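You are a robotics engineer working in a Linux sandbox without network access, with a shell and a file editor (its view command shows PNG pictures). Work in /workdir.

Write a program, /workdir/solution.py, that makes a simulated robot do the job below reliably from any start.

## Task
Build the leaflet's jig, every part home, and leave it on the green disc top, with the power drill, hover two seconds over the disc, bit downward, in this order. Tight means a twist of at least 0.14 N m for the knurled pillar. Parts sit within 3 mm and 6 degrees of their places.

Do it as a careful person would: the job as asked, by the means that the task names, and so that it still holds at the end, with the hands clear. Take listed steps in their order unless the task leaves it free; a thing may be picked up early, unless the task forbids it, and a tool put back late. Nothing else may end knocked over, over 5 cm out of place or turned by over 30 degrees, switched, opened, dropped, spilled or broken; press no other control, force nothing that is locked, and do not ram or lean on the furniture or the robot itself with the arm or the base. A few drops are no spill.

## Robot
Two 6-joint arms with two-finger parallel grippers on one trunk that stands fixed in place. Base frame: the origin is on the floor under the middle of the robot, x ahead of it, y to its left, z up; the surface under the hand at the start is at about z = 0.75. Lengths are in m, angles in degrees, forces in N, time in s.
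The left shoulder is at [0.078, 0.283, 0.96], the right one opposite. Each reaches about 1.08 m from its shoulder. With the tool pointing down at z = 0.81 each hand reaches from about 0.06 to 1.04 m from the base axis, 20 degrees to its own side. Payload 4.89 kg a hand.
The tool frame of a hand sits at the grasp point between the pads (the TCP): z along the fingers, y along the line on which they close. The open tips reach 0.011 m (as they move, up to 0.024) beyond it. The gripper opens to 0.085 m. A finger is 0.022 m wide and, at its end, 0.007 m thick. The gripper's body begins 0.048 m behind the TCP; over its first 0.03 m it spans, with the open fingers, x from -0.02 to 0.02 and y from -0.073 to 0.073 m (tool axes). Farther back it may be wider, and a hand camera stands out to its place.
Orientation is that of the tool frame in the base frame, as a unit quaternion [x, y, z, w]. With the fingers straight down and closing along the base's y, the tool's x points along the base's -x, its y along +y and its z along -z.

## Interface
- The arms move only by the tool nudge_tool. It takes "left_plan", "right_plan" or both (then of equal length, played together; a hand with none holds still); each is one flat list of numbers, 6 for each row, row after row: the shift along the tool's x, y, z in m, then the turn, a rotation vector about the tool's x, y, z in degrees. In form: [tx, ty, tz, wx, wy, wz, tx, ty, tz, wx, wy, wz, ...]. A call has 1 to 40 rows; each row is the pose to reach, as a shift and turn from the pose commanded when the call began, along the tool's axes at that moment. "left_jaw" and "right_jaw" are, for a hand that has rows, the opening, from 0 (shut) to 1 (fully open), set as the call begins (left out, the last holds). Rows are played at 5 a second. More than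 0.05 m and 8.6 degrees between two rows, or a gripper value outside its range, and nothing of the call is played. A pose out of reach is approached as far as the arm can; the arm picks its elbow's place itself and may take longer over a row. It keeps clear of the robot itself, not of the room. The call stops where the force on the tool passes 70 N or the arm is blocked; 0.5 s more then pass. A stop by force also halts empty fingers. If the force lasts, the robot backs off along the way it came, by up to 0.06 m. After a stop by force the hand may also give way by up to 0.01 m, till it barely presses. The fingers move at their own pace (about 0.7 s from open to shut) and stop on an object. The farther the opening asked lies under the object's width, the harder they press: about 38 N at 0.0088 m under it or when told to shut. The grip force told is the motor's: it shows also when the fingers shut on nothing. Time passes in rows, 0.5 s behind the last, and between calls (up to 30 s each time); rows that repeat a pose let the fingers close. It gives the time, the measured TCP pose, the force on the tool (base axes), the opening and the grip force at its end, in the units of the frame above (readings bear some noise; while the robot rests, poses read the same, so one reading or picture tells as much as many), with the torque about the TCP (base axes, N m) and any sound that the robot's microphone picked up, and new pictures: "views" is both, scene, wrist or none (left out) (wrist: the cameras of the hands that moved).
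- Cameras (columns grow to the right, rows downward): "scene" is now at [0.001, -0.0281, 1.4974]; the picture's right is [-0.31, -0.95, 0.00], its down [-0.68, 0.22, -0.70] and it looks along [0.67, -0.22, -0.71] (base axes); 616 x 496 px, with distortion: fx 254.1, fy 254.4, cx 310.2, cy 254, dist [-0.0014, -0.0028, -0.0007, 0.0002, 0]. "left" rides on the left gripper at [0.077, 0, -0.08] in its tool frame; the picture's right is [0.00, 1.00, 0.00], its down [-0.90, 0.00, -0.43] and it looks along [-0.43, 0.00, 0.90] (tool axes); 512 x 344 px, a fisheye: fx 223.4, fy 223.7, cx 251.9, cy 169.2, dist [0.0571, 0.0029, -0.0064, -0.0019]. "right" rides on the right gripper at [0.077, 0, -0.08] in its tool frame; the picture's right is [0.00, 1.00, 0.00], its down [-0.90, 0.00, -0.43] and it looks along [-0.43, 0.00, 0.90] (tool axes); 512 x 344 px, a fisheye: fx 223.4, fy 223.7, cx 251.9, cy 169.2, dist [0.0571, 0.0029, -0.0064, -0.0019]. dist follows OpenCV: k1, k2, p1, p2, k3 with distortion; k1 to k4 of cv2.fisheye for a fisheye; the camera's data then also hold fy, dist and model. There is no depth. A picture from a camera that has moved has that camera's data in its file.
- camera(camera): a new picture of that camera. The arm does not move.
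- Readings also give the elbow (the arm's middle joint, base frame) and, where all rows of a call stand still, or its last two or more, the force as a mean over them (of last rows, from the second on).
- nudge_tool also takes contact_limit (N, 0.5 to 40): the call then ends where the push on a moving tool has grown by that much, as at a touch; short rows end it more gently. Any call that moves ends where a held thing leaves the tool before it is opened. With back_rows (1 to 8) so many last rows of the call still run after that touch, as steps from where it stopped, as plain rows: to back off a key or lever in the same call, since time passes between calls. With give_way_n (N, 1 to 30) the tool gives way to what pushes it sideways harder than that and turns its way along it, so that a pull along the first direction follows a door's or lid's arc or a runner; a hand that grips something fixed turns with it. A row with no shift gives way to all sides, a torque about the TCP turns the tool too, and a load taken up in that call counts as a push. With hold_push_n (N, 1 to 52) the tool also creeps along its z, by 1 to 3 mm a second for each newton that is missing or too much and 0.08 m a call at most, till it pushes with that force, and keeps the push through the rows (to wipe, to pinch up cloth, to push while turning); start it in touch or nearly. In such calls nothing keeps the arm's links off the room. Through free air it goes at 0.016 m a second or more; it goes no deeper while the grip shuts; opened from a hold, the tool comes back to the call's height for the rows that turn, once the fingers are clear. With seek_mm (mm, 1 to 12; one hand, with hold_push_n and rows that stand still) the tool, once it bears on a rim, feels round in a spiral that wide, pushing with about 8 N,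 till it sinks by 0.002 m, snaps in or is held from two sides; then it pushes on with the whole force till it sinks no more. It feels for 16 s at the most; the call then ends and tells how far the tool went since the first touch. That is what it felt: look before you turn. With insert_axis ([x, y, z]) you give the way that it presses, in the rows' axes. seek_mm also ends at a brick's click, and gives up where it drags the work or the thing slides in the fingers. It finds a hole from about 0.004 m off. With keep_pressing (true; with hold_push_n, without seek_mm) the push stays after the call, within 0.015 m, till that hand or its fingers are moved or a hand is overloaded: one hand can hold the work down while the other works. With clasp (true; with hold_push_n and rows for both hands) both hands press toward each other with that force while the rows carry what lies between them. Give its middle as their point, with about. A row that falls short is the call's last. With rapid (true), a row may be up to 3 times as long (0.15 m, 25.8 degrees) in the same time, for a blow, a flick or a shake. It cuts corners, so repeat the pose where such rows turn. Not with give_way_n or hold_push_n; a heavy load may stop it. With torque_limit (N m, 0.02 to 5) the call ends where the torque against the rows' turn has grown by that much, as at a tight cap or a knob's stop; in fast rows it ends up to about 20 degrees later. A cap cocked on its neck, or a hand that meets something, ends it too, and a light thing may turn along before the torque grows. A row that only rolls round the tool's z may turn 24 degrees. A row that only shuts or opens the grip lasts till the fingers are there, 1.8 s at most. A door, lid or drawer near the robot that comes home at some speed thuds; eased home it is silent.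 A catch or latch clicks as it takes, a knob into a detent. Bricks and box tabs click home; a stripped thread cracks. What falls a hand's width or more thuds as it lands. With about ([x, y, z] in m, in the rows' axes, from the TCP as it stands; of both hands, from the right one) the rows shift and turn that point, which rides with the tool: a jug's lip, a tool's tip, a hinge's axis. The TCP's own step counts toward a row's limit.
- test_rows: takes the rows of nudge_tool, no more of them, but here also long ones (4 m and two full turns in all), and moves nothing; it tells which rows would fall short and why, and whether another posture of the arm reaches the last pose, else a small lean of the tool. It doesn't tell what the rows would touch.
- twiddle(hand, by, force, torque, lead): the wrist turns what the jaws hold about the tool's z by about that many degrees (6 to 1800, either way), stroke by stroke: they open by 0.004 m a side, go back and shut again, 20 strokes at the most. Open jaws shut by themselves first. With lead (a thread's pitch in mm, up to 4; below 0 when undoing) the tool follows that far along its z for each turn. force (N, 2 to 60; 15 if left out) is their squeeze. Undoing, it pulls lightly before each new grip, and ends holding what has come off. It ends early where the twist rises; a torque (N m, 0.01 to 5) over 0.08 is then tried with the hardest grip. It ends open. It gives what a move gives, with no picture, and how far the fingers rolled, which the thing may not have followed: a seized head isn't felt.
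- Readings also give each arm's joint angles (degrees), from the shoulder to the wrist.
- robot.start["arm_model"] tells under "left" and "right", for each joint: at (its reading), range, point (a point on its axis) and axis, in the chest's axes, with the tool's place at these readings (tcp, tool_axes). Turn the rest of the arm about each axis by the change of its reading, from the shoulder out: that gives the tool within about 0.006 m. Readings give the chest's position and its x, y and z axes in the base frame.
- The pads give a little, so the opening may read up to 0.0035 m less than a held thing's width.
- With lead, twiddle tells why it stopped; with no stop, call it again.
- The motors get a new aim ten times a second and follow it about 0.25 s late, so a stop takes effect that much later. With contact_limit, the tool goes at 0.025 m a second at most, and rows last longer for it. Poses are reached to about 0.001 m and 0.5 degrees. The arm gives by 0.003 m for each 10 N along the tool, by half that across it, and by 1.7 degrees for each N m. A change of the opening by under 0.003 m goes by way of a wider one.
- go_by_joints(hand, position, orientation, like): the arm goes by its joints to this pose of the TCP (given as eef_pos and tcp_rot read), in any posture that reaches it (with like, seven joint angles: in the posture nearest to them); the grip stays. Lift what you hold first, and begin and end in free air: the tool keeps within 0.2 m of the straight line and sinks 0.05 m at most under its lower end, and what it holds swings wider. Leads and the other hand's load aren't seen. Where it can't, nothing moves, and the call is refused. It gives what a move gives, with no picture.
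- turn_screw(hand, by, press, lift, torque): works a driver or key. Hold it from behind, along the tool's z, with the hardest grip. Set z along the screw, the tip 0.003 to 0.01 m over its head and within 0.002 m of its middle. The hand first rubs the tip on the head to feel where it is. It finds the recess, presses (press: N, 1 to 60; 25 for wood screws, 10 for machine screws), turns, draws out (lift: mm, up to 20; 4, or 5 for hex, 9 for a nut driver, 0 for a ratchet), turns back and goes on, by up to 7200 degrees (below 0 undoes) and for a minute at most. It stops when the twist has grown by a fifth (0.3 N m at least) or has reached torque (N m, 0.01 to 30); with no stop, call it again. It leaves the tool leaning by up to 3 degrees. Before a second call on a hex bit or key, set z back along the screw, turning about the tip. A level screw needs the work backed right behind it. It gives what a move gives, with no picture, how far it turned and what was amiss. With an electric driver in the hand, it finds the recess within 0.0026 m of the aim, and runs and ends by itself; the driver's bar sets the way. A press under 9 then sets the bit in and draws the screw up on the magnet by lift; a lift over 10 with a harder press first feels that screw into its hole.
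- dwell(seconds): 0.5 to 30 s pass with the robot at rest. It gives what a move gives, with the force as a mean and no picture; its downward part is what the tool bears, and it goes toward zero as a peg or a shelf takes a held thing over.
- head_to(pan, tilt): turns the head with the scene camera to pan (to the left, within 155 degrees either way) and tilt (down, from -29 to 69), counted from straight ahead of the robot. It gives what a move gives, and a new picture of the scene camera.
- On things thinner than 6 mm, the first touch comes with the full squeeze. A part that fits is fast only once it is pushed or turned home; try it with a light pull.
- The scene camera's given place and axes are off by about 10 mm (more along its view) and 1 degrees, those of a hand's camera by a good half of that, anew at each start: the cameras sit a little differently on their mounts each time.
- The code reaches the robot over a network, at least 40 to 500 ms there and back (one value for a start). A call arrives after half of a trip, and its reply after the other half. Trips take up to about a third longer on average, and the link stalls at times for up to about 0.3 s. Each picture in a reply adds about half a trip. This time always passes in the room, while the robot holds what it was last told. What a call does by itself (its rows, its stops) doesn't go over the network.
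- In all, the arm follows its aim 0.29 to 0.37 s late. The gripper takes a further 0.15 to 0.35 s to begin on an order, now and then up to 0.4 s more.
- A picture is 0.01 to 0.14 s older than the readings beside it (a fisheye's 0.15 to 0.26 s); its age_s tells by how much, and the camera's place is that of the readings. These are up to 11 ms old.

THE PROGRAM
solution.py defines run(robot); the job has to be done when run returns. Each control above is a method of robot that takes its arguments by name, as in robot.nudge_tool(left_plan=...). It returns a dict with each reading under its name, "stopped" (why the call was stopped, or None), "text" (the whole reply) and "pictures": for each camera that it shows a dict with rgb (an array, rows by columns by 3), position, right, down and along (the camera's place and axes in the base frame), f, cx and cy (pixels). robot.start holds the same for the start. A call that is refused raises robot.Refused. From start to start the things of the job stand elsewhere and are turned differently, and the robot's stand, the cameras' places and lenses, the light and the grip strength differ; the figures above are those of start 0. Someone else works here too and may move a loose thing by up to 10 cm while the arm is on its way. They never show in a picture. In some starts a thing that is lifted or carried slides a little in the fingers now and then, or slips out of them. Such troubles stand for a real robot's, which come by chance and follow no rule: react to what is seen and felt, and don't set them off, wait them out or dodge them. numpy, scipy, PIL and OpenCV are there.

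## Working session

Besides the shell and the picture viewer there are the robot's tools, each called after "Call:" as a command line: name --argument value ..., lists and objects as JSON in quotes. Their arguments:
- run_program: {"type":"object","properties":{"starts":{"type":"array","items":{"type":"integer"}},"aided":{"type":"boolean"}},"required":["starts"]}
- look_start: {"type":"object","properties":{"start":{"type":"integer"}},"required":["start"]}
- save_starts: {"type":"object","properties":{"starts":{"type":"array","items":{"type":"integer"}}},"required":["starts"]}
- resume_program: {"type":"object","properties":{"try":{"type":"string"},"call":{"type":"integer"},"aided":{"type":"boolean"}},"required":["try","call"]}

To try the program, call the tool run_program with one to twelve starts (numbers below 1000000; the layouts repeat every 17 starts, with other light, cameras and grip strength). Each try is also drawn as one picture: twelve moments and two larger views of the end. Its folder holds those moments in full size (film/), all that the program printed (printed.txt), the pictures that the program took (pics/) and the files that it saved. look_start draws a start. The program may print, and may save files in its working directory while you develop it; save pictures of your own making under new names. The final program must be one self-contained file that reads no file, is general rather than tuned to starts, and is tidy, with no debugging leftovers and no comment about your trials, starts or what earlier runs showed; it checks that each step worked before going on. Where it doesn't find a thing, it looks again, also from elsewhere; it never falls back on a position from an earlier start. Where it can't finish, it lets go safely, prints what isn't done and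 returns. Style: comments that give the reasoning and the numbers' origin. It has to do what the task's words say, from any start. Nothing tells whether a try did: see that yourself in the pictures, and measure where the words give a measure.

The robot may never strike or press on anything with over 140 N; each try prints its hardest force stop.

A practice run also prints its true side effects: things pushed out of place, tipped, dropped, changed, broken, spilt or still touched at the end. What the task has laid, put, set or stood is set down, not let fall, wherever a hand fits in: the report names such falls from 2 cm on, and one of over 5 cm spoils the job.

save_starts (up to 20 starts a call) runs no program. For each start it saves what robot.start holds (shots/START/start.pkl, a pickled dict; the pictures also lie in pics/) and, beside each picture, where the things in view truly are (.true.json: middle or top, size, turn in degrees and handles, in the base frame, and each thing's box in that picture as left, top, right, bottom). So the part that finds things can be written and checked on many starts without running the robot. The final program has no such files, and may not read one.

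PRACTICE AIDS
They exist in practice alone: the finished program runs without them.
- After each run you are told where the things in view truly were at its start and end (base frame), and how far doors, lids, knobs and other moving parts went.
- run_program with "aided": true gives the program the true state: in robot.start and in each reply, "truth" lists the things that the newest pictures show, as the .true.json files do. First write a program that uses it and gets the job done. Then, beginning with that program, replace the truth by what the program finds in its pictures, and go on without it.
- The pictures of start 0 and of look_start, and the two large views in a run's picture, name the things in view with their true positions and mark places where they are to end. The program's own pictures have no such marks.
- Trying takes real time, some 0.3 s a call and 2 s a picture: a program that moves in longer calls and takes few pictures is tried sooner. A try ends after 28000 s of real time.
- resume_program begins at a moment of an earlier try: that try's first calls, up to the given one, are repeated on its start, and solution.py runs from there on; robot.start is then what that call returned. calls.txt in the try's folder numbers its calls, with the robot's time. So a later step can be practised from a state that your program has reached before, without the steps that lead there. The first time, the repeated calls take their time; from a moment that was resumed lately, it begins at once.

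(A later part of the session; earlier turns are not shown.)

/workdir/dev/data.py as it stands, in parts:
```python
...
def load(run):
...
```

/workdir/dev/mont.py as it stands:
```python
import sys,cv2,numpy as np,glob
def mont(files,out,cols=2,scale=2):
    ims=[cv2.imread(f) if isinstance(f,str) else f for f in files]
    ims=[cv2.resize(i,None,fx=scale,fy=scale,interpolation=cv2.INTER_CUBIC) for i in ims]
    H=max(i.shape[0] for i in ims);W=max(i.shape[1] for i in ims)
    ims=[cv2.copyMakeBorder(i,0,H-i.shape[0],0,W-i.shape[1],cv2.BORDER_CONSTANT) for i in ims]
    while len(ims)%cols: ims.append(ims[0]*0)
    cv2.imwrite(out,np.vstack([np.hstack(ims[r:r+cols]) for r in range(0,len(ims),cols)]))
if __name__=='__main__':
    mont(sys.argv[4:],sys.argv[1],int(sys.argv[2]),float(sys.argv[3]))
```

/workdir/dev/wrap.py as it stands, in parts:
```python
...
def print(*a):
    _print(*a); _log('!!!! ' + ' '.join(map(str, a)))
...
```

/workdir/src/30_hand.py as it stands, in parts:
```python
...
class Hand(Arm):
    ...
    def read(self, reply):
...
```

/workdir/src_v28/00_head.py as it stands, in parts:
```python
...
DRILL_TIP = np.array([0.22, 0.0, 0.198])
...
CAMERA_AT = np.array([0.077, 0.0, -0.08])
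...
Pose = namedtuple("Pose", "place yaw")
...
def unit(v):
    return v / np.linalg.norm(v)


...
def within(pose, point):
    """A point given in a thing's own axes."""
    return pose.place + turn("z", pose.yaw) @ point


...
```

```bash
cd /workdir && cat src/00_head.py src/35_drill.py; cat dev/x_bridge2.py; cat dev/pm.py; ls runs/043_start136 runs/043_start136/pics | tail -30
```

```text
"""Builds the leaflet's drill jig, leaves it on the green disc and hovers the drill over the disc.

The leaflet reads "screw tight, click bushes in": (1) the blue base, (2) two knurled pillars into its
outer holes, (3) the orange bridge over their pins, (4) two brass bushes into the bridge.

The left hand builds the jig on the board, the right hand serves the disc, which lies beyond the left
arm's reach. The jig and the drill pass from one hand to the other by being set down between them.
All places come from the pictures of this run. Sizes of the things and of the gripper were measured in
calibrated hand-camera pictures. Lengths are in m, angles in degrees, forces in N.
"""
import itertools
from collections import namedtuple

import cv2
import numpy as np
from scipy import ndimage
from scipy.spatial.transform import Rotation

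UP = np.array([0.0, 0.0, 1.0])
DOWN = np.array([[-1.0, 0, 0], [0, 1, 0], [0, 0, -1]])  # fingers down, camera on the robot's side

# Heights: the table is at 0.75 by the robot's description; every set-down still feels for its support.
TABLE_Z = 0.75
BOARD_Z = TABLE_Z + 0.02
BOARD_SIZE = (0.24, 0.26)
DISC_Z = TABLE_Z + 0.247
DISC_TOP_RADIUS, DISC_RADIUS = 0.262, 0.336

# holes: (place along the plate, radius). channel: the colour channel in which the plate is bright.
Plate = namedtuple("Plate", "name length width thick holes channel")
BASE = Plate("base", 0.176, 0.054, 0.014, ((-0.062, 0.0042), (-0.022, 0.0069), (0.022, 0.0069), (0.062, 0.0042)), 2)
BRIDGE = Plate("bridge", 0.160, 0.040, 0.012, ((-0.062, 0.0064), (-0.022, 0.0081), (0.022, 0.0081), (0.062, 0.0064)), 0)

# Turned parts as stacked cylinders from the foot up: (bottom, top, radius). The second one is gripped, and the
# part's middle is that one's. tilts: from upright, at which it can lie on two of its rims or lean on something.
Turned = namedtuple("Turned", "name steps middle tilts")
PILLAR = Turned("pillar", ((0.0, 0.011, 0.004), (0.011, 0.026, 0.0125), (0.026, 0.042, 0.0056)), 0.0185,
                (0, 52, 90, 116))
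BUSH = Turned("bush", ((0.0, 0.012, 0.0076), (0.012, 0.024, 0.012)), 0.018, (0, 40, 71, 90, 120, 150, 180))
THREAD_DEPTH = 0.006  # a pillar drops this far into the base before its thread bears
TIGHT = 0.14  # N m, by the task
BRIDGE_UP = 0.027  # from the base's top to the bridge's in the finished jig: knurl and bridge

# The drill in its own axes: x along the bit from the handle's middle, z up from its foot.
DRILL_MARKS = ((0.017, 0.0, 0.2317), (0.078, 0.0, 0.0357))  # orange: speed switch, battery release
DRILL_TRIGGER = np.array([0.034, 0.0, 0.152])  # orange too
DRILL_TIP = np.array([0.22, 0.0, 0.198])
DRILL_HEAD = np.array([0.026, 0.0, 0.198])  # on the bit's axis, over the centre of mass
DRILL_HANDLE = np.array([-0.004, 0.0, 0.1])  # a finger here stays 0.01 under the trigger
HEAD_WIDTH, HANDLE_DEPTH = 0.06, 0.046
HANDLE_SLANT = 7  # the handle leans toward the chuck; pads that don't match that would tip the drill

# Shapes to keep clear of, as rounded boxes in the thing's own axes: (middle, half sizes, rounding).
DRILL_SHAPE = (((0.018, 0, 0.026), (0.049, 0.028, 0.016), 0.01), ((0, 0, 0.11), (0.012, 0, 0.06), 0.02),
               ((0, 0, 0.198), (0.06, 0, 0), 0.034), ((0.1, 0, 0.198), (0.03, 0, 0), 0.026),
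               ((0.18, 0, 0.198), (0.04, 0, 0), 0.005))
BOARD_SHAPE = (((0, 0, -0.01), (BOARD_SIZE[0] / 2, BOARD_SIZE[1] / 2, 0.01), 0),)
PART_SHAPE = {PILLAR: (((0, 0, 0.003), (0, 0, 0.006), 0.015),),  # about the middle, and wide enough for any tilt
              BUSH: (((0, 0, -0.003), (0, 0, 0), 0.015),)}
PLATE_SHAPE = {p: (((0, 0, -p.thick / 2), (p.length / 2, p.width / 2, p.thick / 2), 0),) for p in (BASE, BRIDGE)}

# The gripper, by the robot's description. Shut on these parts its tips reach 0.024 beyond the TCP.
OPENING = 0.085
TIPS = 0.024
CAMERA_AT = np.array([0.077, 0.0, -0.08])
CAMERA_ALONG = np.array([-0.43, 0.0, 0.903])
GIVE = 0.0003  # of the arm along the tool, for each newton

# Of a thing that stands: a plate's place is the middle of its top face, any other thing's lies at its foot.
Pose = namedtuple("Pose", "place yaw")
Lie = namedtuple("Lie", "middle axis")  # of a turned part; the axis points from its foot to its top


class Trouble(Exception):
    """A step did not work."""


def turn(axis, degrees):
    """The rotation about "z" or "y"."""
    c, s, _ = heading(degrees)
    return np.array([[c, -s, 0], [s, c, 0], [0, 0, 1]] if axis == "z" else [[c, 0, s], [0, 1, 0], [-s, 0, c]])


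def heading(degrees):
    return np.array([np.cos(np.radians(degrees)), np.sin(np.radians(degrees)), 0.0])


def bearing(v):
    return float(np.degrees(np.arctan2(v[1], v[0])))


def wrap(degrees, period=360.0):
    return (degrees + period / 2) % period - period / 2


def unit(v):
    return v / np.linalg.norm(v)


def tilt_of(axis):
    return float(np.degrees(np.arccos(np.clip(axis[2], -1, 1))))


def at(place, z):
    """The same place at another height."""
    return np.array([place[0], place[1], z])


def apart(a, b):
    """Level distance."""
    return float(np.hypot(a[0] - b[0], a[1] - b[1]))


def tool(yaw=0.0, lean=0.0):
    """Tool axes: fingers down, leant by `lean` toward the heading `yaw`, the camera on the side behind."""
    return turn("z", yaw) @ turn("y", -lean) @ DOWN


def within(pose, point):
    """A point given in a thing's own axes."""
    return pose.place + turn("z", pose.yaw) @ point


def covers(pose, size, points):
    """Whether points lie over or under a thing of this length and width."""
    return np.all(abs((points - pose.place) @ turn("z", pose.yaw))[..., :2] < np.divide(size, 2), -1)


def raised(goal, height):
    return goal[0] + UP * height, goal[1]


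def backed(goal, distance):
    """The tool pose drawn back along the fingers."""
    return goal[0] - goal[1][:, 2] * distance, goal[1]


def finger_reach(width):
    """How far the tips reach beyond the TCP: they move on an arc, from 0.011 when open."""
    return TIPS + 0.001 - 0.014 * (width / OPENING) ** 2




# ---------------------------------------------------------------- ways to hold the drill

CARRY_Z = BOARD_Z + 0.018  # of the drill's foot on its way over table and board: too low for a fall to harm
NEEDS = (0.012, 0.004)  # clearance for that way: what is wished for, and what will do if the drill stands by the disc


def head_grip(drill, lean, flip, skew):
    """From above, over the centre of mass, so that the drill hangs upright. Leaning back gains reach.

    The housing narrows toward the chuck, so the drill hangs on the pads' rear edges, 0.011 to 0.018 behind the
    TCP. Beyond a lean of 35 degrees the TCP must stay over the bit's axis, for the gripper's body to clear it.
    """
    ahead, over = np.interp(lean, (0, 30, 40), (0.012, 0.015, 0.018)), np.interp(lean, (35, 45), (0.003, 0.009))
    return within(drill, DRILL_HEAD + (ahead, 0, over)), tool(drill.yaw + 180 + skew, lean) @ turn("z", flip)


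def handle_grip(drill, side, pitch=0):
    """From the side, fingers before and behind the handle: with the bit down, the drill lies on one of them.

    The fingers point 22 degrees down, so that the camera under them clears the board.
    """
    return within(drill, DRILL_HANDLE), turn("z", drill.yaw) @ turn("y", pitch + HANDLE_SLANT) @ tool(-90 * side, 68)


def carrying(start, end, style):
    """Goals that carry the drill upright from over one pose to over another."""
    return [head_grip(Pose(at(start.place + (end.place - start.place) * t, CARRY_Z),
                           start.yaw + wrap(end.yaw - start.yaw) * t), *style) for t in np.linspace(0, 1, 4)]


def plan_hover(arm, drill):
    """The clearest way from the standing drill to the hover: (clearance, side, goals from the grip on).

    On the way the drill only yaws and pitches: leant sideways, it could slide out past the fingertips.
    """
    best = (-1.0, None, None)
    for side in (1, -1):
        grip = handle_grip(drill, side)
        gap = arm.gap([backed(grip, 0.08), grip], OPENING, ("drill",))
        if gap <= 0:
            continue
        load = held(balls_of(drill, DRILL_SHAPE), *grip)
        clear = at(grip[0] + 0.06 * heading(bearing(arm.root - grip[0])), DISC_Z + 0.16)
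        for off in (0, -25, 25):  # the fingers point about along the arm
            yaw = bearing(arm.room.disc - arm.root) + off + side * 112  # a quarter turn and the fingers' 22 degrees
            over = arm.room.disc + UP * 0.13 + turn("z", yaw) @ turn("y", 90) @ (DRILL_HANDLE - DRILL_TIP)
            way = [raised(grip, 0.03)]
            for t in np.linspace(0, 1, 4):
                _, axes = handle_grip(Pose(clear, drill.yaw + wrap(yaw - drill.yaw) * t), side, 90 * t)
                way.append((clear + (over - clear) * t, axes))
            way.append(raised(way[-1], -0.08))  # the tip is then 0.05 over the disc's middle
            least = min(gap, arm.gap(way, HANDLE_DEPTH, ("drill", "board", "table"), load))
            if least > best[0] + 0.005:
                best = (least, side, way)
    return best


def plan_carry(arms, start, end, needs=NEEDS):
    """An arm and a head grip that can take the drill from one pose to another, or None.

    With the camera toward the chuck the hand can lean by 30 degrees; turned round (flip), by 45.
    """
    styles = [(lean, 0, 0) for lean in range(0, 31, 5)]
    styles += [(lean, 180, skew) for skew in (0, 6, -6) for lean in (35, 40, 45)]
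    for need, style, arm in itertools.product(needs, styles, arms):
        grips = [head_grip(pose, *style) for pose in (start, end)]
        if all(arm.gap([raised(backed(grip, 0.03), 0.05), grip], OPENING, ("drill",)) > need for grip in grips):
            load = held(balls_of(start, DRILL_SHAPE), *grips[0])
            if arm.gap(carrying(start, end, style), HEAD_WIDTH, ("drill", "board", "table"), load) > need:
                return arm, style
    return None


def plan_stand(left, right, drill, board):
    """Where on the board to stand the drill, so that the right hand has room to take it by the handle."""
    stands, skip = [], ("drill", "board", "table")
    for x, y, off in itertools.product((-0.045, 0.0), (-0.055, 0.0, 0.055), (0, -15, 15, -30)):
        middle = within(board, (x, y, 0))
        for side in (1, -1):
            yaw = bearing(middle - right.root) - 8 + off + 90 * side
            stand = Pose(middle - heading(yaw) * DRILL_SHAPE[0][0][0], yaw)
            grip = handle_grip(stand, side)
            gap = min(right.gap([grip], OPENING, skip), right.room.gap(balls_of(stand, DRILL_SHAPE), skip))
            stands.append((min(gap, 0.03) - 1e-4 * abs(wrap(yaw - drill.yaw)), gap, stand))
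    stands.sort(key=lambda s: -s[0])  # the roomiest first, then the least turned
    for need, (_, gap, stand) in itertools.product(NEEDS, stands):
        if gap > 0.012 and plan_carry((left, right), drill, stand, (need,)) and plan_hover(right, stand)[0] > 0.012:
            return stand
    return None

def _awkward(job, aside, along, yaw_off):
    hand, base = job.left, job.plates[BASE]
    grip = plate_grip(BRIDGE, job.plates[BRIDGE], hand.handy(base.yaw))
    hand.travel(raised(grip, 0.05), BRIDGE.width + SPARE); hand.go(raised(grip, 0.02), step=0.02)
    job.bridged = False; job.note(BASE, base); job.note(BRIDGE, job.plates[BRIDGE])
    hand.grasp(grip, "bridge", BRIDGE.width, 3)
    hand.go(raised(hand.now, 0.035), step=0.008)
    n = heading(base.yaw + 90); n = n * -np.sign(n[0])
    pose = Pose(at(base.place + n * aside + heading(base.yaw) * along, BOARD_Z + BRIDGE.thick), base.yaw + yaw_off)
    hand.carry_low(plate_grip(BRIDGE, pose, hand.handy(base.yaw) + yaw_off))
    hand.lost = hand.thing, hand.place
    hand.let_go(BRIDGE.width + SPARE)
    job.recover()
def _run(robot):
    job = Job(robot)
    job.attempt(job.survey)
    job.note_fitted(PILLAR, 0); job.note_fitted(PILLAR, 3)
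    job.attempt(job.fit_bridge)
    for case in _CASES:
        print('CASE', case)
        try: _awkward(job, *case)
        except Trouble as e: print('inject', e); job.recover()
        if not job.attempt(job.fit_bridge): print('FAILED'); break
    job.attempt(job.clear_hands)
_CASES = [(0.05, 0, 0), (0.044, 0.01, 0), (0.04, 0, 0), (0.055, -0.02, 15), (0.036, 0.02, 0), (0.05, 0.03, -12), (0.028, 0, 0), (0.06, 0.06, 0), (0.02, 0, 5), (0.07, 0, 35)]
import cv2, numpy as np, json, sys, glob
d=glob.glob(f'/workdir/runs/{sys.argv[1]}*')[0]+'/pics/'; ims=[]
for n in sys.argv[2:]:
    f=glob.glob(f'{d}{int(n):03d}_*.png')[0]; im=cv2.resize(cv2.imread(f),(512,344)); j=json.load(open(f[:-3]+'json')); print(n,np.round(j['position'],3))
    cv2.putText(im,n,(5,20),0,0.7,(0,255,255),2); ims.append(im)
while len(ims)%3: ims.append(ims[0]*0)
cv2.imwrite('/workdir/pics/m.png',np.vstack([np.hstack(ims[i:i+3]) for i in range(0,len(ims),3)]))
runs/043_start136:
calls.txt
film
film.png
pics
printed.txt
solution.py

runs/043_start136/pics:
218_left.json
218_left.png
219_scene.json
219_scene.png
221_left.json
221_left.png
222_scene.json
222_scene.png
224_left.json
224_left.png
225_scene.json
225_scene.png
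227_scene.json
227_scene.png
228_right.json
228_right.png
```

```bash
cd /workdir && cat runs/043_start136/calls.txt | tail -15; cat runs/043_start136/printed.txt | cut -c1-600; echo; sed -n 165,195p runs/040_start136/calls.txt | cut -c1-220; cat runs/040_start136/printed.txt; python3 dev/pm.py 043 218 219 221 224 227 228
```

```text
177 379.9 s nudge_tool
178 380.1 s camera
179 381.7 s nudge_tool
180 383.6 s nudge_tool
181 383.8 s camera
182 384.1 s camera
183 385.3 s dwell
184 385.5 s camera
185 385.7 s camera
186 387.0 s dwell
187 387.2 s camera
188 387.4 s camera
189 388.7 s dwell
190 390.3 s head_to
191 390.5 s camera
time_s: 383.6
left_eef_pos: [0.6321, 0.2644, 0.8131]
left_tcp_rot: [0.712, 0.701, 0.005, 0.021]
left_wrist_force: [-1.6, -0.5, 2.7]
left_ft_torque: [-0.12, -0.19, -0.08]
left_width: 0.0559
left_grasp_force: 0.1
left_joint angles: [1.6, 27.8, 0.0, 108.8, 138.7, 88.7, -89.2]
left_elbow: [0.2599, 0.4065, 1.3355]
left joints allow a turn about the tool's z of: [80.0, -260.0]
stopped in row 6 (left hand): the force on the tool changed by as much as was asked; the commanded pose now lies on the row's line, as far along as the tool got
L [('jig base', [0.711, 0.308, 0.777], -96.0, 0), ('jig bridge', [0.632, 0.26, 0.776], -90.0, 0), ('power drill', [0.851, 0.124, 0.905], 156.0, 162)]
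S [('jig base', [0.711, 0.308, 0.777], -96.0, 0), ('jig bridge', [0.632, 0.26, 0.776], -90.0, 0), ('power drill', [0.851, 0.124, 0.905], 156.0, 162)]
L [('jig base', [0.711, 0.308, 0.777], -96.0, 0), ('jig bridge', [0.632, 0.26, 0.776], -90.0, 0), ('power drill', [0.851, 0.124, 0.905], 156.0, 162)]
S [('jig base', [0.711, 0.308, 0.777], -96.0, 0), ('jig bridge', [0.632, 0.26, 0.776], -90.0, 0), ('power drill', [0.851, 0.124, 0.905], 156.0, 162)]
L [('jig base', [0.711, 0.308, 0.777], -96.0, 0), ('jig bridge', [0.632, 0.26, 0.776], -90.0, 0), ('power drill', [0.851, 0.124, 0.905], 156.0, 162)]
S [('jig base', [0.711, 0.308, 0.777], -96.0, 0), ('jig bridge', [0.632, 0.26, 0.776], -90.0, 0), ('power drill', [0.851, 0.124, 0.905], 156.0, 162)]
R [('jig base', [0.711, 0.308, 0.777], -96.0, 0), ('jig bridge', [0.632, 0.26, 0.776], -90.0, 0), ('power drill', [0.851, 0.124, 0.905], 156.0, 162)]

165 359.1 s nudge_tool
166 360.7 s nudge_tool
167 362.6 s nudge_tool
168 364.2 s nudge_tool
169 365.4 s nudge_tool
170 367.9 s nudge_tool
171 369.6 s nudge_tool
172 374.0 s nudge_tool
173 376.4 s nudge_tool
174 376.6 s camera
175 378.2 s nudge_tool
176 378.3 s camera
177 379.9 s nudge_tool
178 380.1 s camera
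179 381.7 s nudge_tool
180 383.6 s nudge_tool
181 385.0 s nudge_tool
182 386.7 s nudge_tool
183 388.7 s nudge_tool
184 388.8 s camera
185 390.2 s nudge_tool
186 390.4 s camera
187 394.0 s nudge_tool
188 394.2 s camera
189 397.7 s nudge_tool
190 402.8 s nudge_tool
191 405.2 s nudge_tool
192 406.9 s nudge_tool
193 408.3 s nudge_tool
194 410.7 s nudge_tool
195 410.9 s camera
fit bridge: the fingers met something on the way to the bridge
fit bush: the bush 1 slipped out of the fingers
jig to disc: the base slipped out of the fingers
218 [0.631 0.345 0.892]
219 [-0.002 -0.03   1.495]
221 [0.631 0.345 0.892]
224 [0.631 0.345 0.892]
227 [0.003 0.024 1.498]
228 [ 0.343 -0.522  1.281]
```

View /workdir/pics/m.png

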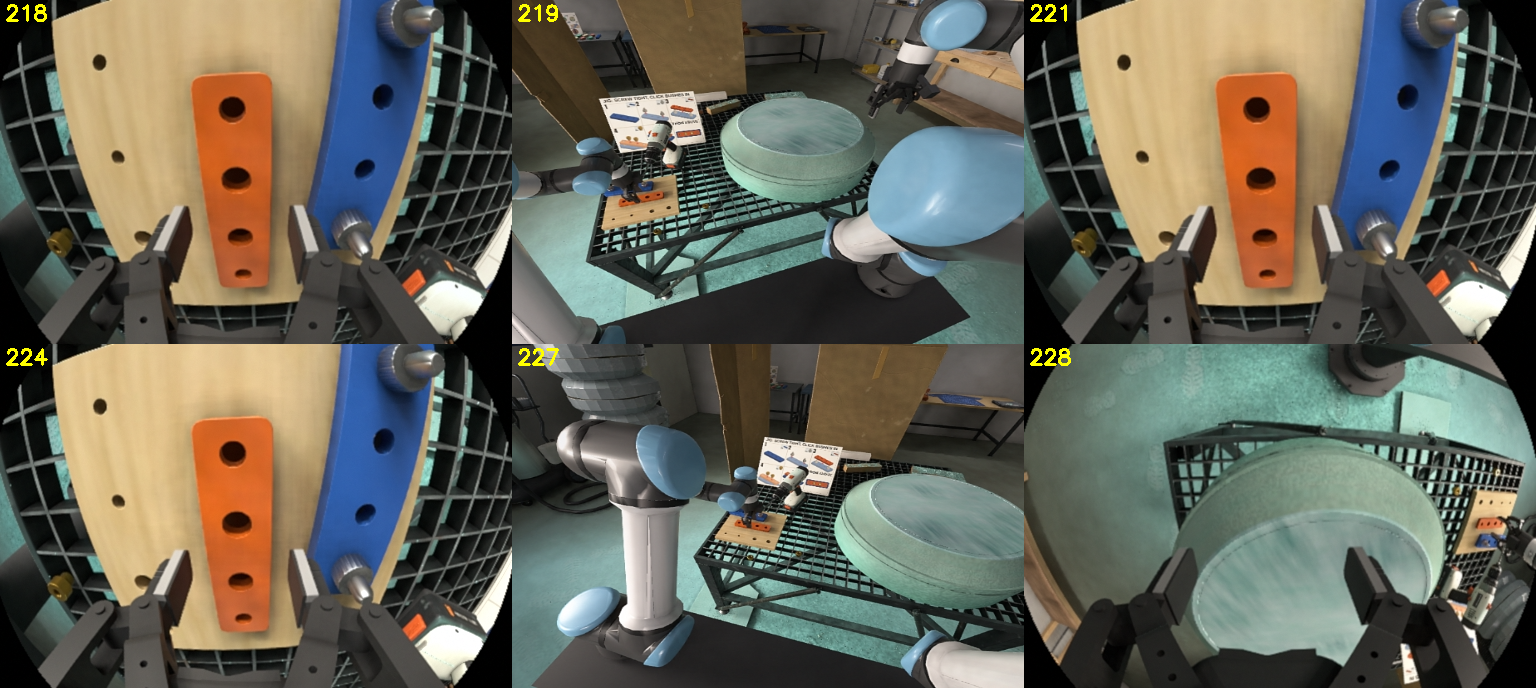

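```bash
cd /workdir && python3 -c "
import cv2, numpy as np
a=cv2.imread('runs/043_start136/pics/219_scene.png')[130:330,30:260]
b=cv2.imread('runs/043_start136/pics/227_scene.png')[110:310,190:420]
cv2.imwrite('pics/m.png',cv2.resize(np.hstack([a,b]),None,fx=3.5,fy=3.5,interpolation=cv2.INTER_CUBIC))
"; ls runs/040_start136/pics | sed -n 1,200p | tr '\n' ' '; cat dev/q51.py
```

```text
000_left.json 000_left.png 000_right.json 000_right.png 000_scene.json 000_scene.png 002_right.json 002_right.png 005_right.json 005_right.png 009_left.json 009_left.png 011_left.json 011_left.png 013_left.json 013_left.png 016_left.json 016_left.png 018_left.json 018_left.png 021_left.json 021_left.png 023_left.json 023_left.png 026_left.json 026_left.png 031_right.json 031_right.png 033_right.json 033_right.png 039_left.json 039_left.png 041_left.json 041_left.png 044_left.json 044_left.png 046_left.json 046_left.png 061_left.json 061_left.png 064_left.json 064_left.png 066_left.json 066_left.png 069_left.json 069_left.png 078_left.json 078_left.png 139_left.json 139_left.png 141_left.json 141_left.png 143_left.json 143_left.png 145_left.json 145_left.png 148_left.json 148_left.png 156_left.json 156_left.png 210_left.json 210_left.png 212_left.json 212_left.png 214_left.json 214_left.png 221_left.json 221_left.png 223_left.json 223_left.png 225_left.json 225_left.png 233_left.json 233_left.png 235_left.json 235_left.png 241_left.json 241_left.png 252_left.json 252_left.png 254_left.json 254_left.png 256_left.json 256_left.png 258_left.json 258_left.png 261_left.json 261_left.png 263_left.json 263_left.png 265_left.json 265_left.png 267_left.json 267_left.png 279_left.json 279_left.png 281_left.json 281_left.png 283_left.json 283_left.png 285_left.json 285_left.png 287_left.json 287_left.png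 289_left.json 289_left.png 293_left.json 293_left.png 307_left.json 307_left.png 309_left.json 309_left.png 311_left.json 311_left.png 319_left.json 319_left.png 332_left.json 332_left.png 335_left.json 335_left.png 337_left.json 337_left.png 339_left.json 339_left.png 348_left.json 348_left.png 361_left.json 361_left.png 364_left.json 364_left.png 366_left.json 366_left.png 381_right.json 381_right.png 383_right.json 383_right.png 392_right.json 392_right.png 394_right.json 394_right.png 406_right.json 406_right.png 409_left.json 409_left.png 411_left.json 411_left.png 413_left.json 413_left.png 415_left.json 415_left.png 417_left.json 417_left.png 430_left.json 430_left.png 432_left.json 432_left.png 436_right.json 436_right.png 459_left.json 459_left.png 461_left.json 461_left.png 463_left.json 463_left.png exec(open('/workdir/dev/data.py').read())
import json
d='/workdir/runs/040_start136/pics/'
def view(f):
    j=json.load(open(f[:-3]+'json')); j['rgb']=cv2.imread(f)[...,::-1].copy(); return View(j)
fs=sorted(glob.glob(d+'*_left.png')+glob.glob(d+'*_right.png'))
A=Pose(np.array([0.861,0.141,0.75]),173.0); B=Pose(np.array([0.89,0.11,0.75]),156.0)
out=[]
for f in fs:
    v=view(f); r=[]
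    for P in (A,B):
        r.append(''.join('+' if shows_mark(v,within(P,m)) else '-' for m in (*DRILL_MARKS,DRILL_TRIGGER)))
    if '+' in ''.join(r): out.append(f"{os.path.basename(f)[:5]}:{r[0]}/{r[1]}")
print(' '.join(out))
for pair in ((16,18),(411,413),(413,415),(430,432),(459,461)):
    vs=[view(f) for f in fs if int(os.path.basename(f)[:3]) in range(pair[0],pair[1]+2)]
    print(pair,spot_drill(vs,TABLE_Z if pair[0]<420 else BOARD_Z))
```

View /workdir/pics/m.png

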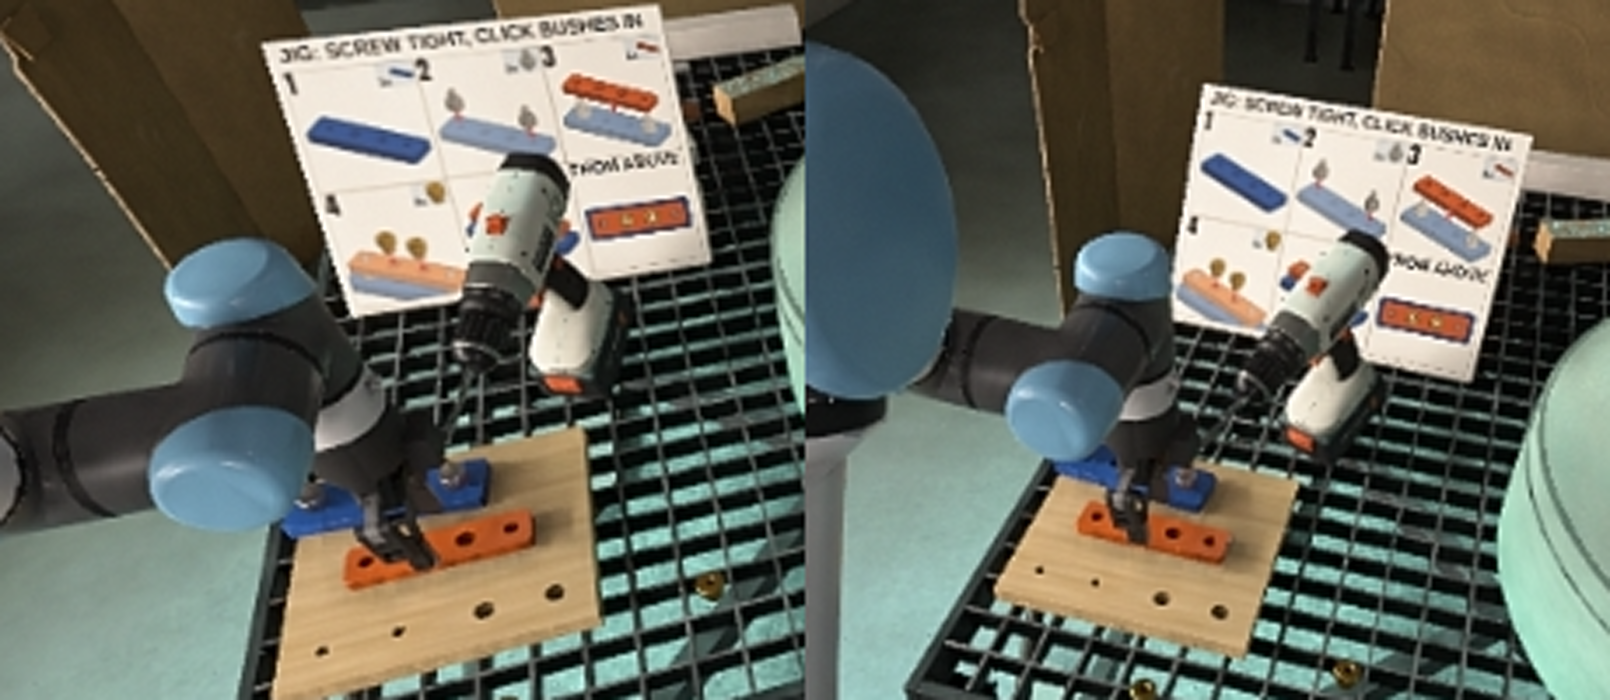

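```bash
cd /workdir && cat dev/data.py | head -30; cat > dev/q52.py <<'E'
exec(open('/workdir/dev/data.py').read())
import json
d='/workdir/runs/040_start136/pics/'
for n in (139,141,143,145,148,156,210,212,214,221,223,225,233,235,241):
    j=json.load(open(f'{d}{n:03d}_left.json'))
    y=np.array(j['right']); al=np.array(j['along']); dn=np.array(j['down'])
    z=unit(al*0.903-dn*0.43); x=np.cross(y,z)
    A=np.array([x,y,z]).T; p=np.array(j['position'])-A@CAMERA_AT
    tip=within(Pose(np.array([0.861,0.141,0.75]),173.0),DRILL_TIP)
    print(n,np.round(p,3),'z',np.round(z,2),'x',np.round(x,2),'tip in tool',np.round((tip-p)@A,3))
E
python3 dev/q52.py; python3 dev/pm.py 040_start136 210 212 214 221 223 225
```

```text
import sys,pickle,glob,time,os
sys.path.insert(0,'/workdir/dev')
for f in sorted(glob.glob('/workdir/src/[0-3]*.py')): exec(compile(open(f).read(),f,'exec'))
from mont import mont
np.set_printoptions(precision=4,suppress=True,linewidth=160)
def load(run):
    L=pickle.load(open(run+'/log.pkl','rb'))
    T={}
    for l in L:
        for t in l[4] or []:
            if 'centre' in t: T.setdefault(t['name'],{})[tuple(t['centre'])]=t
    T={k:list(v.values()) for k,v in T.items()}
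    V=[(l[0],View(l[2],width=l[3][l[1]+'_width'] if l[1]!='scene' else 0.085)) for l in L]
    return V,T,L
def calib(V,T,tags=('survey','plates','low'),verbose=False):
    vs=[v for t,v in V if t in tags]
    poses={}
    for p in (BASE,BRIDGE):
        for v in vs[1:]:
            q=spot_plate(v,p,BOARD_Z+p.thick)
            if q: poses[p]=q; break
    t0=time.time(); poses,mount,share=fit_plates(vs,poses,np.zeros(6))
    if verbose: print(mount,round(share,2),[(np.round((poses[p].place-T['jig '+p.name][0]['centre']-UP*p.thick/2)*1000,2),round(wrap(poses[p].yaw-90,180),2)) for p in poses],round(time.time()-t0,1))
    for t,v in V:
        if t not in('disc','scene'): v.correct(mount); v._free=None
    return poses,mount
139 [0.634 0.217 0.87 ] z [-0.01  0.   -1.  ] x [-0.  1.  0.] tip in tool [-0.049  0.008 -0.078]
141 [0.716 0.263 0.871] z [-0. -0. -1.] x [-0.  1. -0.] tip in tool [-0.095 -0.074 -0.077]
143 [0.54  0.346 0.86 ] z [ 0.  0. -1.] x [-1.   -0.01 -0.  ] tip in tool [-0.102 -0.178 -0.089]
145 [0.457 0.353 0.838] z [-0.01 -0.   -1.  ] x [-0.71  0.7   0.  ] tip in tool [-0.261 -0.002 -0.111]
148 [0.464 0.346 0.837] z [-0. -0. -1.] x [-1.   -0.01  0.  ] tip in tool [-0.177 -0.18  -0.111]
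156 [0.707 0.25  0.835] z [-0.  0. -1.] x [-0.71  0.7   0.  ] tip in tool [-0.011 -0.104 -0.113]
210 [0.708 0.264 0.872] z [ 0. -0. -1.] x [ 0.08  1.   -0.  ] tip in tool [-0.101 -0.057 -0.076]
212 [0.634 0.218 0.87 ] z [ 0.01  0.01 -1.  ] x [0.   1.   0.01] tip in tool [-0.049  0.009 -0.078]
214 [0.634 0.262 0.85 ] z [ 0.03 -0.01 -1.  ] x [ 0.01  1.   -0.01] tip in tool [-0.095  0.013 -0.096]
221 [0.709 0.271 0.899] z [-0.01  0.01 -1.  ] x [0.09 1.   0.01] tip in tool [-0.108 -0.057 -0.049]
223 [0.707 0.265 0.871] z [-0.01  0.01 -1.  ] x [0.09 1.   0.01] tip in tool [-0.102 -0.056 -0.077]
225 [0.711 0.263 0.943] z [-0.01  0.   -1.  ] x [-1.   -0.01  0.01] tip in tool [ 0.068 -0.095 -0.005]
233 [0.621 0.217 0.869] z [-0.01  0.01 -1.  ] x [-0.    1.    0.01] tip in tool [-0.049  0.021 -0.08 ]
235 [0.626 0.265 0.844] z [-0.01  0.   -1.  ] x [-0.01  1.    0.  ] tip in tool [-0.097  0.015 -0.105]
241 [0.633 0.319 0.802] z [-0.01  0.   -1.  ] x [0.09 1.   0.  ] tip in tool [-0.15   0.023 -0.146]
210 [0.714 0.341 0.952]
212 [0.634 0.294 0.95 ]
214 [0.632 0.34  0.929]
221 [0.717 0.347 0.98 ]
223 [0.714 0.341 0.952]
225 [0.634 0.262 1.023]
```

View /workdir/pics/m.png

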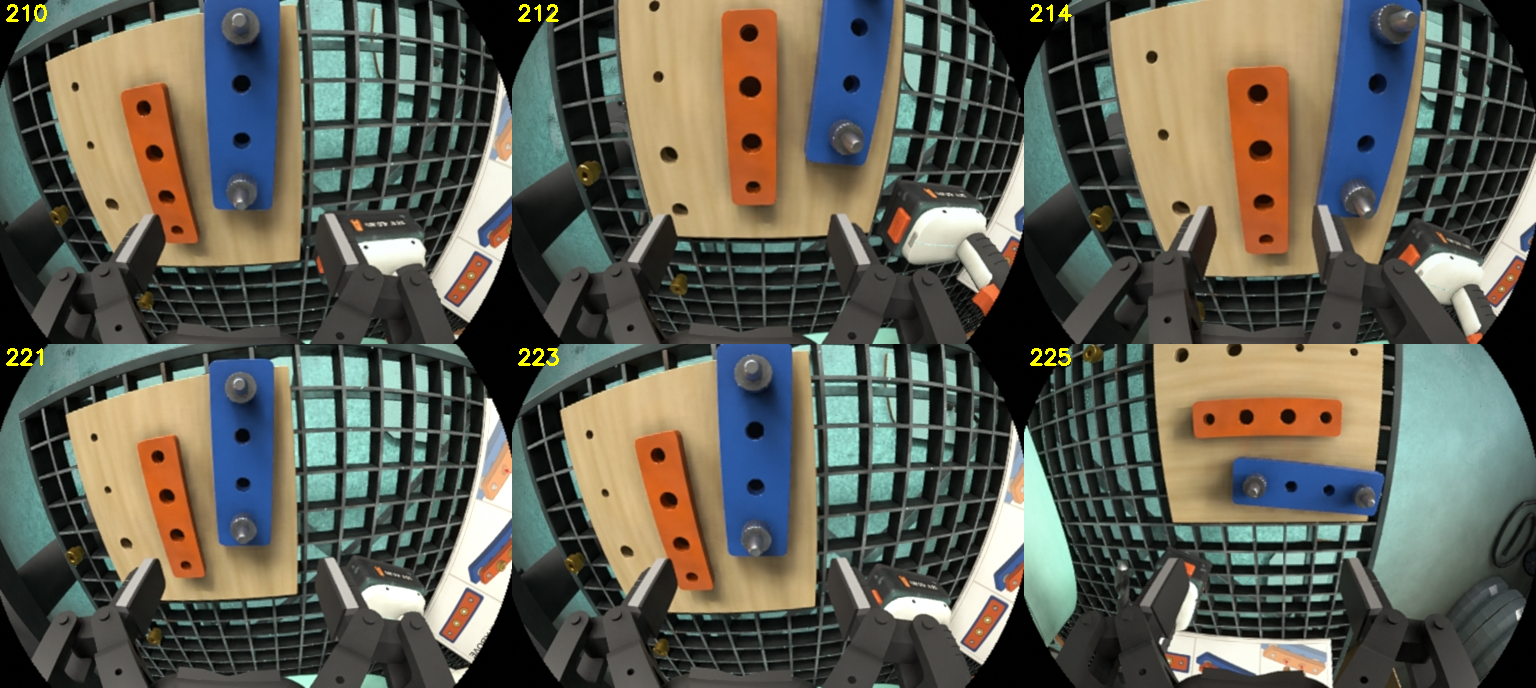

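```bash
cd /workdir && grep -n "def spot_drill" -B32 -A40 src/20_find.py; ls shots | tr '\n' ' '; ls shots/0 shots/0/pics; python3 -c "
import json
for t in json.load(open('shots/0/pics/000_scene.true.json')): print(t)" | cut -c1-300 | head -20
```

```text
26-    step = 0.004
27-    grid = level_grid((0.75, -0.3), (0.65, 0.75), DISC_Z, step)
28-    votes = np.zeros(grid.shape[:2])
29-    angles = range(0, 360, 4)
30-    for view in views:
31-        rgb, seen = view.sample(grid)
32-        rgb = ndimage.gaussian_filter(rgb, (1, 1, 0))
33-        seen = ndimage.binary_erosion(seen & (rgb[..., 1] > 60), iterations=3)
34-        slope = np.stack(np.gradient(np.log((rgb[..., 2] + 4) / (rgb[..., 1] + 4))), -1) * seen[..., None]
35-        size = np.linalg.norm(slope, axis=-1) + 1e-9
36-        for out in (heading(a)[:2] for a in angles):
37-            rim = np.minimum(size / 0.01, 1) * (slope @ out < -0.9 * size)
38-            votes += ndimage.shift(rim, np.round(-out * DISC_TOP_RADIUS / step), order=0)
39-    best = np.unravel_index(ndimage.gaussian_filter(votes, 1).argmax(), votes.shape)
40-    return grid[best], votes[best] / len(angles) / len(views)
41-
42-
43-def orange_marks(view):
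44-    """The orange patches of a picture: (ray, solid angle)."""
45-    mask = is_colour("switch", view.raw * view.balance) * view.free()
46-    mask = cv2.morphologyEx(mask, cv2.MORPH_CLOSE, np.ones((3, 3), np.uint8))
47-    _, _, stats, middles = cv2.connectedComponentsWithStats(mask)
48-    return [(view.ray(m), s[cv2.CC_STAT_AREA] / view.focal[0] ** 2) for s, m in zip(stats[1:], middles[1:])]
49-
50-
51-def shows_mark(view, point):
52-    """Whether a switch of the drill shows within 0.01 of a point; the fingers pass it with 0.012 to spare."""
53-    line = point - view.place
54-    return any(np.linalg.norm(np.cross(ray, line)) < 0.01 and size * (line @ line) > 30e-6  # larger than grain
55-               for ray, size in orange_marks(view))
56-
57-
58:def spot_drill(views, floor):
59-    """The standing drill's pose (foot under its handle, heading of its bit) from its orange marks, or None.
60-
61-    The leaflet and the bridge show orange too, so both marks must be at their heights in two pictures.
62-    """
63-    rays = [(view.place, *mark) for view in views for mark in orange_marks(view)]
64-    marks = []
65-    for _, _, height in DRILL_MARKS:
66-        points = []
67-        for place, ray, size in rays:
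68-            way = (floor + height - place[2]) / min(ray[2], -1e-6)
69-            if 0.05 < way < 0.7 and 80e-6 < size * way ** 2 < 900e-6:  # the marks show 150 to 750 square mm
70-                points.append(place + way * ray)
71-        groups = [[q for q in points if apart(p, q) < 0.008] for p in points]
72-        marks.append([(np.median(g, axis=0), len(g)) for g in groups if len(g) > 1])
73-    spacing = DRILL_MARKS[1][0] - DRILL_MARKS[0][0]
74-    pairs = [(m + n, switch, release) for (switch, m), (release, n) in itertools.product(*marks)
75-             if abs(apart(switch, release) - spacing) < 0.008]
76-    if not pairs:
77-        return None
78-    _, switch, release = max(pairs, key=lambda pair: pair[0])
79-    yaw = bearing(release - switch)
80-    return Pose(at(switch - heading(yaw) * DRILL_MARKS[0][0], floor), yaw)
81-
82-
83-# ---------------------------------------------------------------- pillars and bushes
84-
85-PART_SHOWS = 0.1  # a part scores 0.15 to 0.7 in a near picture; the grate's bars alone reach about half of that
86-CUBE = np.array(list(itertools.product(range(-2, 3), repeat=3)))  # steps to try round a place
87-# Points of a round screen across the line of sight, a little larger than any part.
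88-SCREEN = np.array([p for p in itertools.product(np.arange(-0.0275, 0.028, 0.0025), repeat=2) if np.hypot(*p) < 0.028])
89-
90-
91-def likeness(part, rgb):
92-    """0 to 1. Steel is the one neutral colour here: the floor under the grate is teal, the board warm."""
93-    if part.name == "bush":
94-        return is_colour("bush", rgb).astype(float)
95-    r, g, b = (rgb[..., i] + 4 for i in range(3))
96-    return np.exp(-(np.log(r / b) / 0.2) ** 2 - (np.log(g * g / r / b) / 0.2) ** 2) * np.clip(g / 20 - 1.3, 0, 1)
97-
98-
0 1 10 11 12 13 14 15 16 2 3 4 5 6 7 8 9 shots/0:
pics
start.pkl

shots/0/pics:
000_left.json
000_left.png
000_left.true.json
000_right.json
000_right.png
000_right.true.json
000_scene.json
000_scene.png
000_scene.true.json
time_s
things
```

```bash
cd /workdir && sed -n 1,110p src/10_view.py
```

```text
# ---------------------------------------------------------------- pictures

class View:
    """A picture with its camera.

    `mount` corrects the told camera pose (a shift and a turn in its own axes), `balance` its colour cast.
    """

    def __init__(self, picture, mount=np.zeros(6), balance=np.ones(3), width=OPENING):
        self.raw, self.balance, self.width = picture["rgb"].astype(np.float32), balance, width
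        u, _, v = np.linalg.svd(np.array([picture["right"], picture["down"], picture["along"]], float).T)
        self.told = np.array(picture["position"], float), u @ v
        self.focal = np.array([picture["f"], picture.get("fy", picture["f"])])
        self.middle = np.array([picture["cx"], picture["cy"]])
        self.fisheye = picture.get("model") == "fisheye"
        self.dist = picture["dist"]
        self._free = None
        self.correct(mount)

    def correct(self, mount):
        place, axes = self.told
        self.place = place + axes @ mount[:3]
        self.axes = axes @ Rotation.from_rotvec(mount[3:6]).as_matrix()
        return self

    def _bend(self, angle):
        """OpenCV's fisheye model."""
        k, a2 = self.dist, angle * angle
        return 1 + a2 * (k[0] + a2 * (k[1] + a2 * (k[2] + a2 * k[3])))

    def _pixels(self, local):
        off = np.hypot(local[..., 0], local[..., 1]) + 1e-12
        if self.fisheye:
            angle = np.minimum(np.arctan2(off, local[..., 2]), 1.6)
            scale = angle * self._bend(angle) / off
        else:  # the scene camera's distortion is about a pixel, and it serves only for the first rough look
            scale = 1 / np.maximum(local[..., 2], 1e-3)
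        return local[..., :2] * scale[..., None] * self.focal + self.middle

    def project(self, points):
        return self._pixels((np.asarray(points) - self.place) @ self.axes)

    def ray(self, pixel):
        xy = (np.asarray(pixel, float) - self.middle) / self.focal
        off = np.linalg.norm(xy) + 1e-12
        angle = np.arctan(off)
        if self.fisheye:
            for _ in range(8):
                angle = off / self._bend(angle)
        return self.axes @ np.append(xy / off * np.sin(angle), np.cos(angle))

    def free(self):
        """Mask of the pixels that show the room, not the own fingers or the lens's dark rim."""
        if self._free is None:
            mask = np.ones(self.raw.shape[:2], np.uint8)
            if self.fisheye:
                mask[:] = 0
                cv2.circle(mask, tuple(int(v) for v in self.middle), int(1.12 * self.focal[0]), 1, -1)
                # Boxes in the tool's axes: the gripper's body, and each finger's pad and linkage.
                tip, half = finger_reach(self.width) + 0.001, self.width / 2
                boxes = [((-0.02, 0.02), (-0.075, 0.075), (-0.09, -0.046))]
                for side in (-1, 1):
                    boxes.append(((-0.012, 0.012), (side * (half - 0.001), side * (half + 0.015)), (-0.03, tip)))
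                    boxes.append(((-0.02, 0.02), (side * (half - 0.004), side * (half + 0.034)), (-0.06, tip - 0.036)))
                axes = np.array([[0, 1, 0], np.cross(CAMERA_ALONG, [0, 1, 0]), CAMERA_ALONG]).T
                shift = (self.place - self.told[0]) @ self.told[1]
                for box in boxes:
                    corners = self._pixels((np.array(list(itertools.product(*box))) - CAMERA_AT) @ axes - shift)
                    cv2.fillConvexPoly(mask, cv2.convexHull(corners.astype(np.int32)), 0)
            self._free = mask
        return self._free

    def sample(self, points=None, pixels=None):
        """Colours at an array (rows, columns) of points or pixels, and whether each is in sight."""
        pixels = (self.project(points) if pixels is None else pixels).astype(np.float32)
        colour = cv2.remap(self.raw, pixels[..., 0], pixels[..., 1], cv2.INTER_LINEAR) * self.balance
        return colour, cv2.remap(self.free(), pixels[..., 0], pixels[..., 1], cv2.INTER_NEAREST) > 0


def level_grid(middle, half, z, step):
    """Points of a level rectangle: x down the rows, y along the columns."""
    xs, ys = (middle[i] + np.arange(-half[i], half[i] + step / 2, step) for i in (0, 1))
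    x, y = np.meshgrid(xs, ys, indexing="ij")
    return np.stack([x, y, np.full_like(x, z)], -1)


def is_colour(name, rgb):
    """Ratios of the channels, so that brightness drops out; the limits leave room for a colour cast."""
    r, g, b = (rgb[..., i].astype(np.float32) + 4 for i in range(3))
    if name == "base":
        return (b > 1.3 * g) & (b > 1.7 * r) & (b > 45)
    if name == "bridge":
        return (r > 1.5 * g) & (r > 2.1 * b) & (r > 60)
    if name == "switch":  # the same orange, but against the light it is a dark red
        return (r > 1.33 * g) & (r > 1.45 * b) & (r > 32)
    if name == "bush":
        glare = (r > 235) & (g > 235) & (g > 1.4 * b)  # red and green are clipped there, so the yellow pales
        return glare | (g > 1.9 * b) & (r > 1.9 * b) & (r < 1.55 * g) & (r > 0.85 * g) & (g > 30)
    return (r > 1.1 * b) & (r < 1.5 * g) & (g > 1.08 * b) & (g < 1.9 * b) & (r > 60)  # the board's wood


def rectangles(views, colour, grid, speck=1):
    """Patches of a colour as rectangles in the grid's plane: (middle, yaw of the long side, length, width).

    Most of the views must agree, and what is thinner than `speck` steps of the grid is left out.
    """
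    votes = sum((is_colour(colour, rgb) - 0.45) * seen for rgb, seen in (v.sample(grid) for v in views))
    mask = cv2.morphologyEx((votes > 0).astype(np.uint8), cv2.MORPH_OPEN, np.ones((speck, speck), np.uint8))
    step = grid[1, 0, 0] - grid[0, 0, 0]
    found = []
```

```bash
cd /workdir && cat dev/state.py | head -40; python3 -c "
import json,glob
for s in range(17):
    got={}
    for f in glob.glob(f'shots/{s}/pics/*.true.json'):
        for t in json.load(open(f))['things']:
            if 'drill' in t['name']: got[t['name']]={k:v for k,v in t.items() if k not in ('box','name')}
    print(s,got if s==0 else [(k,v.get('centre'),v.get('turn')) for k,v in got.items()])
" | cut -c1-900; ls runs | wc -l; ls runs | awk -F_ '{print $1}' | uniq -c | tail -22 | tr '\n' ';'; nproc
```

```text
exec(open('/workdir/dev/vw.py').read().split("if __name__")[0])
exec(compile(open('/workdir/src/40_job.py').read(),'40_job','exec'))
def state(run,i):
    d=sorted(glob.glob(f"/workdir/runs/{run}*"))[0]; S=pickle.load(open(d+'/states.pkl','rb'))
    name,a,t,calls,job,room,hands=S[i]
    J=Job.__new__(Job); J.room=Room(); vars(J.room).update(eval(room)); vars(J).update(eval(job))
    for side,h in zip(('left','right'),hands):
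        H=Hand.__new__(Hand); vars(H).update(eval(h)); H.room=J.room; setattr(J,side,H)
    return J
0 {'drill bush': {'centre': [0.448, 0.207, 0.762], 'size': [0.024, 0.024, 0.024], 'yaw': -125.0, 'tilt': 0, 'foot_top_z': [0.75, 0.774]}, 'power drill': {'centre': [0.861, 0.141, 0.888], 'size': [0.152, 0.07, 0.183], 'yaw': 173.0, 'tilt': 180, 'foot_top_z': [0.797, 0.98], 'handles': [[0.865, 0.14, 0.86]]}}
1 [('drill bush', [0.655, 0.165, 0.77], None), ('power drill', [0.978, 0.063, 0.888], None)]
2 [('drill bush', [0.655, 0.115, 0.77], None), ('power drill', [1.003, 0.042, 0.888], None)]
3 [('drill bush', [0.516, 0.313, 0.762], None), ('power drill', [0.851, 0.038, 0.888], None)]
4 [('drill bush', [0.655, 0.015, 0.77], None), ('power drill', [0.968, -0.051, 0.888], None)]
5 [('drill bush', [0.71, 0.033, 0.762], None), ('power drill', [1.03, -0.005, 0.888], None)]
6 [('drill bush', [0.555, 0.165, 0.77], None), ('power drill', [0.806, 0.046, 0.888], None), ('drill chuck', [0.686, 0.081, 0.948], None)]
7 [('drill bush', [0.494, 0.125, 0.762], None), ('power drill', [0.988, 0.011, 0.888], None)]
8 [('drill bush', [0.578, -0.082, 0.762], None), ('power drill', [1.02, -0.025, 0.888], None)]
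9 [('drill bush', [0.505, 0.187, 0.762], None), ('power drill', [0.956, 0.083, 0.888], None)]
10 [('drill bush', [0.505, 0.356, 0.762], None), ('power drill', [0.951, 0.043, 0.888], None)]
11 [('drill bush', [0.5, 0.193, 0.762], None), ('power drill', [0.918, 0.062, 0.888], None)]
12 [('drill bush', [0.526, 0.155, 0.762], None), ('power drill', [0.934, 0.031, 0.888], None)]
13 [('drill bush', [0.523, 0.28, 0.762], None), ('power drill', [0.976, 0.104, 0.888], None)]
14 [('drill bush', [0.581, 0.127, 0.762], None), ('power drill', [0.856, 0.017, 0.888], None)]
15 [('drill bush', [0.501, -0.046, 0.762], None), ('power drill', [0.866, -0.059, 0.888], None)]
16 [('drill bush', [0.446, 0.295, 0.762], None), ('power drill', [0.925, 0.015, 0.888], None)]
190
      8 022;      3 023;      2 024;      3 025;      8 026;      8 027;      4 028;     10 029;      6 030;      8 031;     12 032;      8 033;      8 034;      6 035;     12 036;     12 037;      1 038;      4 039;     12 040;      1 041;      1 042;      1 043;2
```

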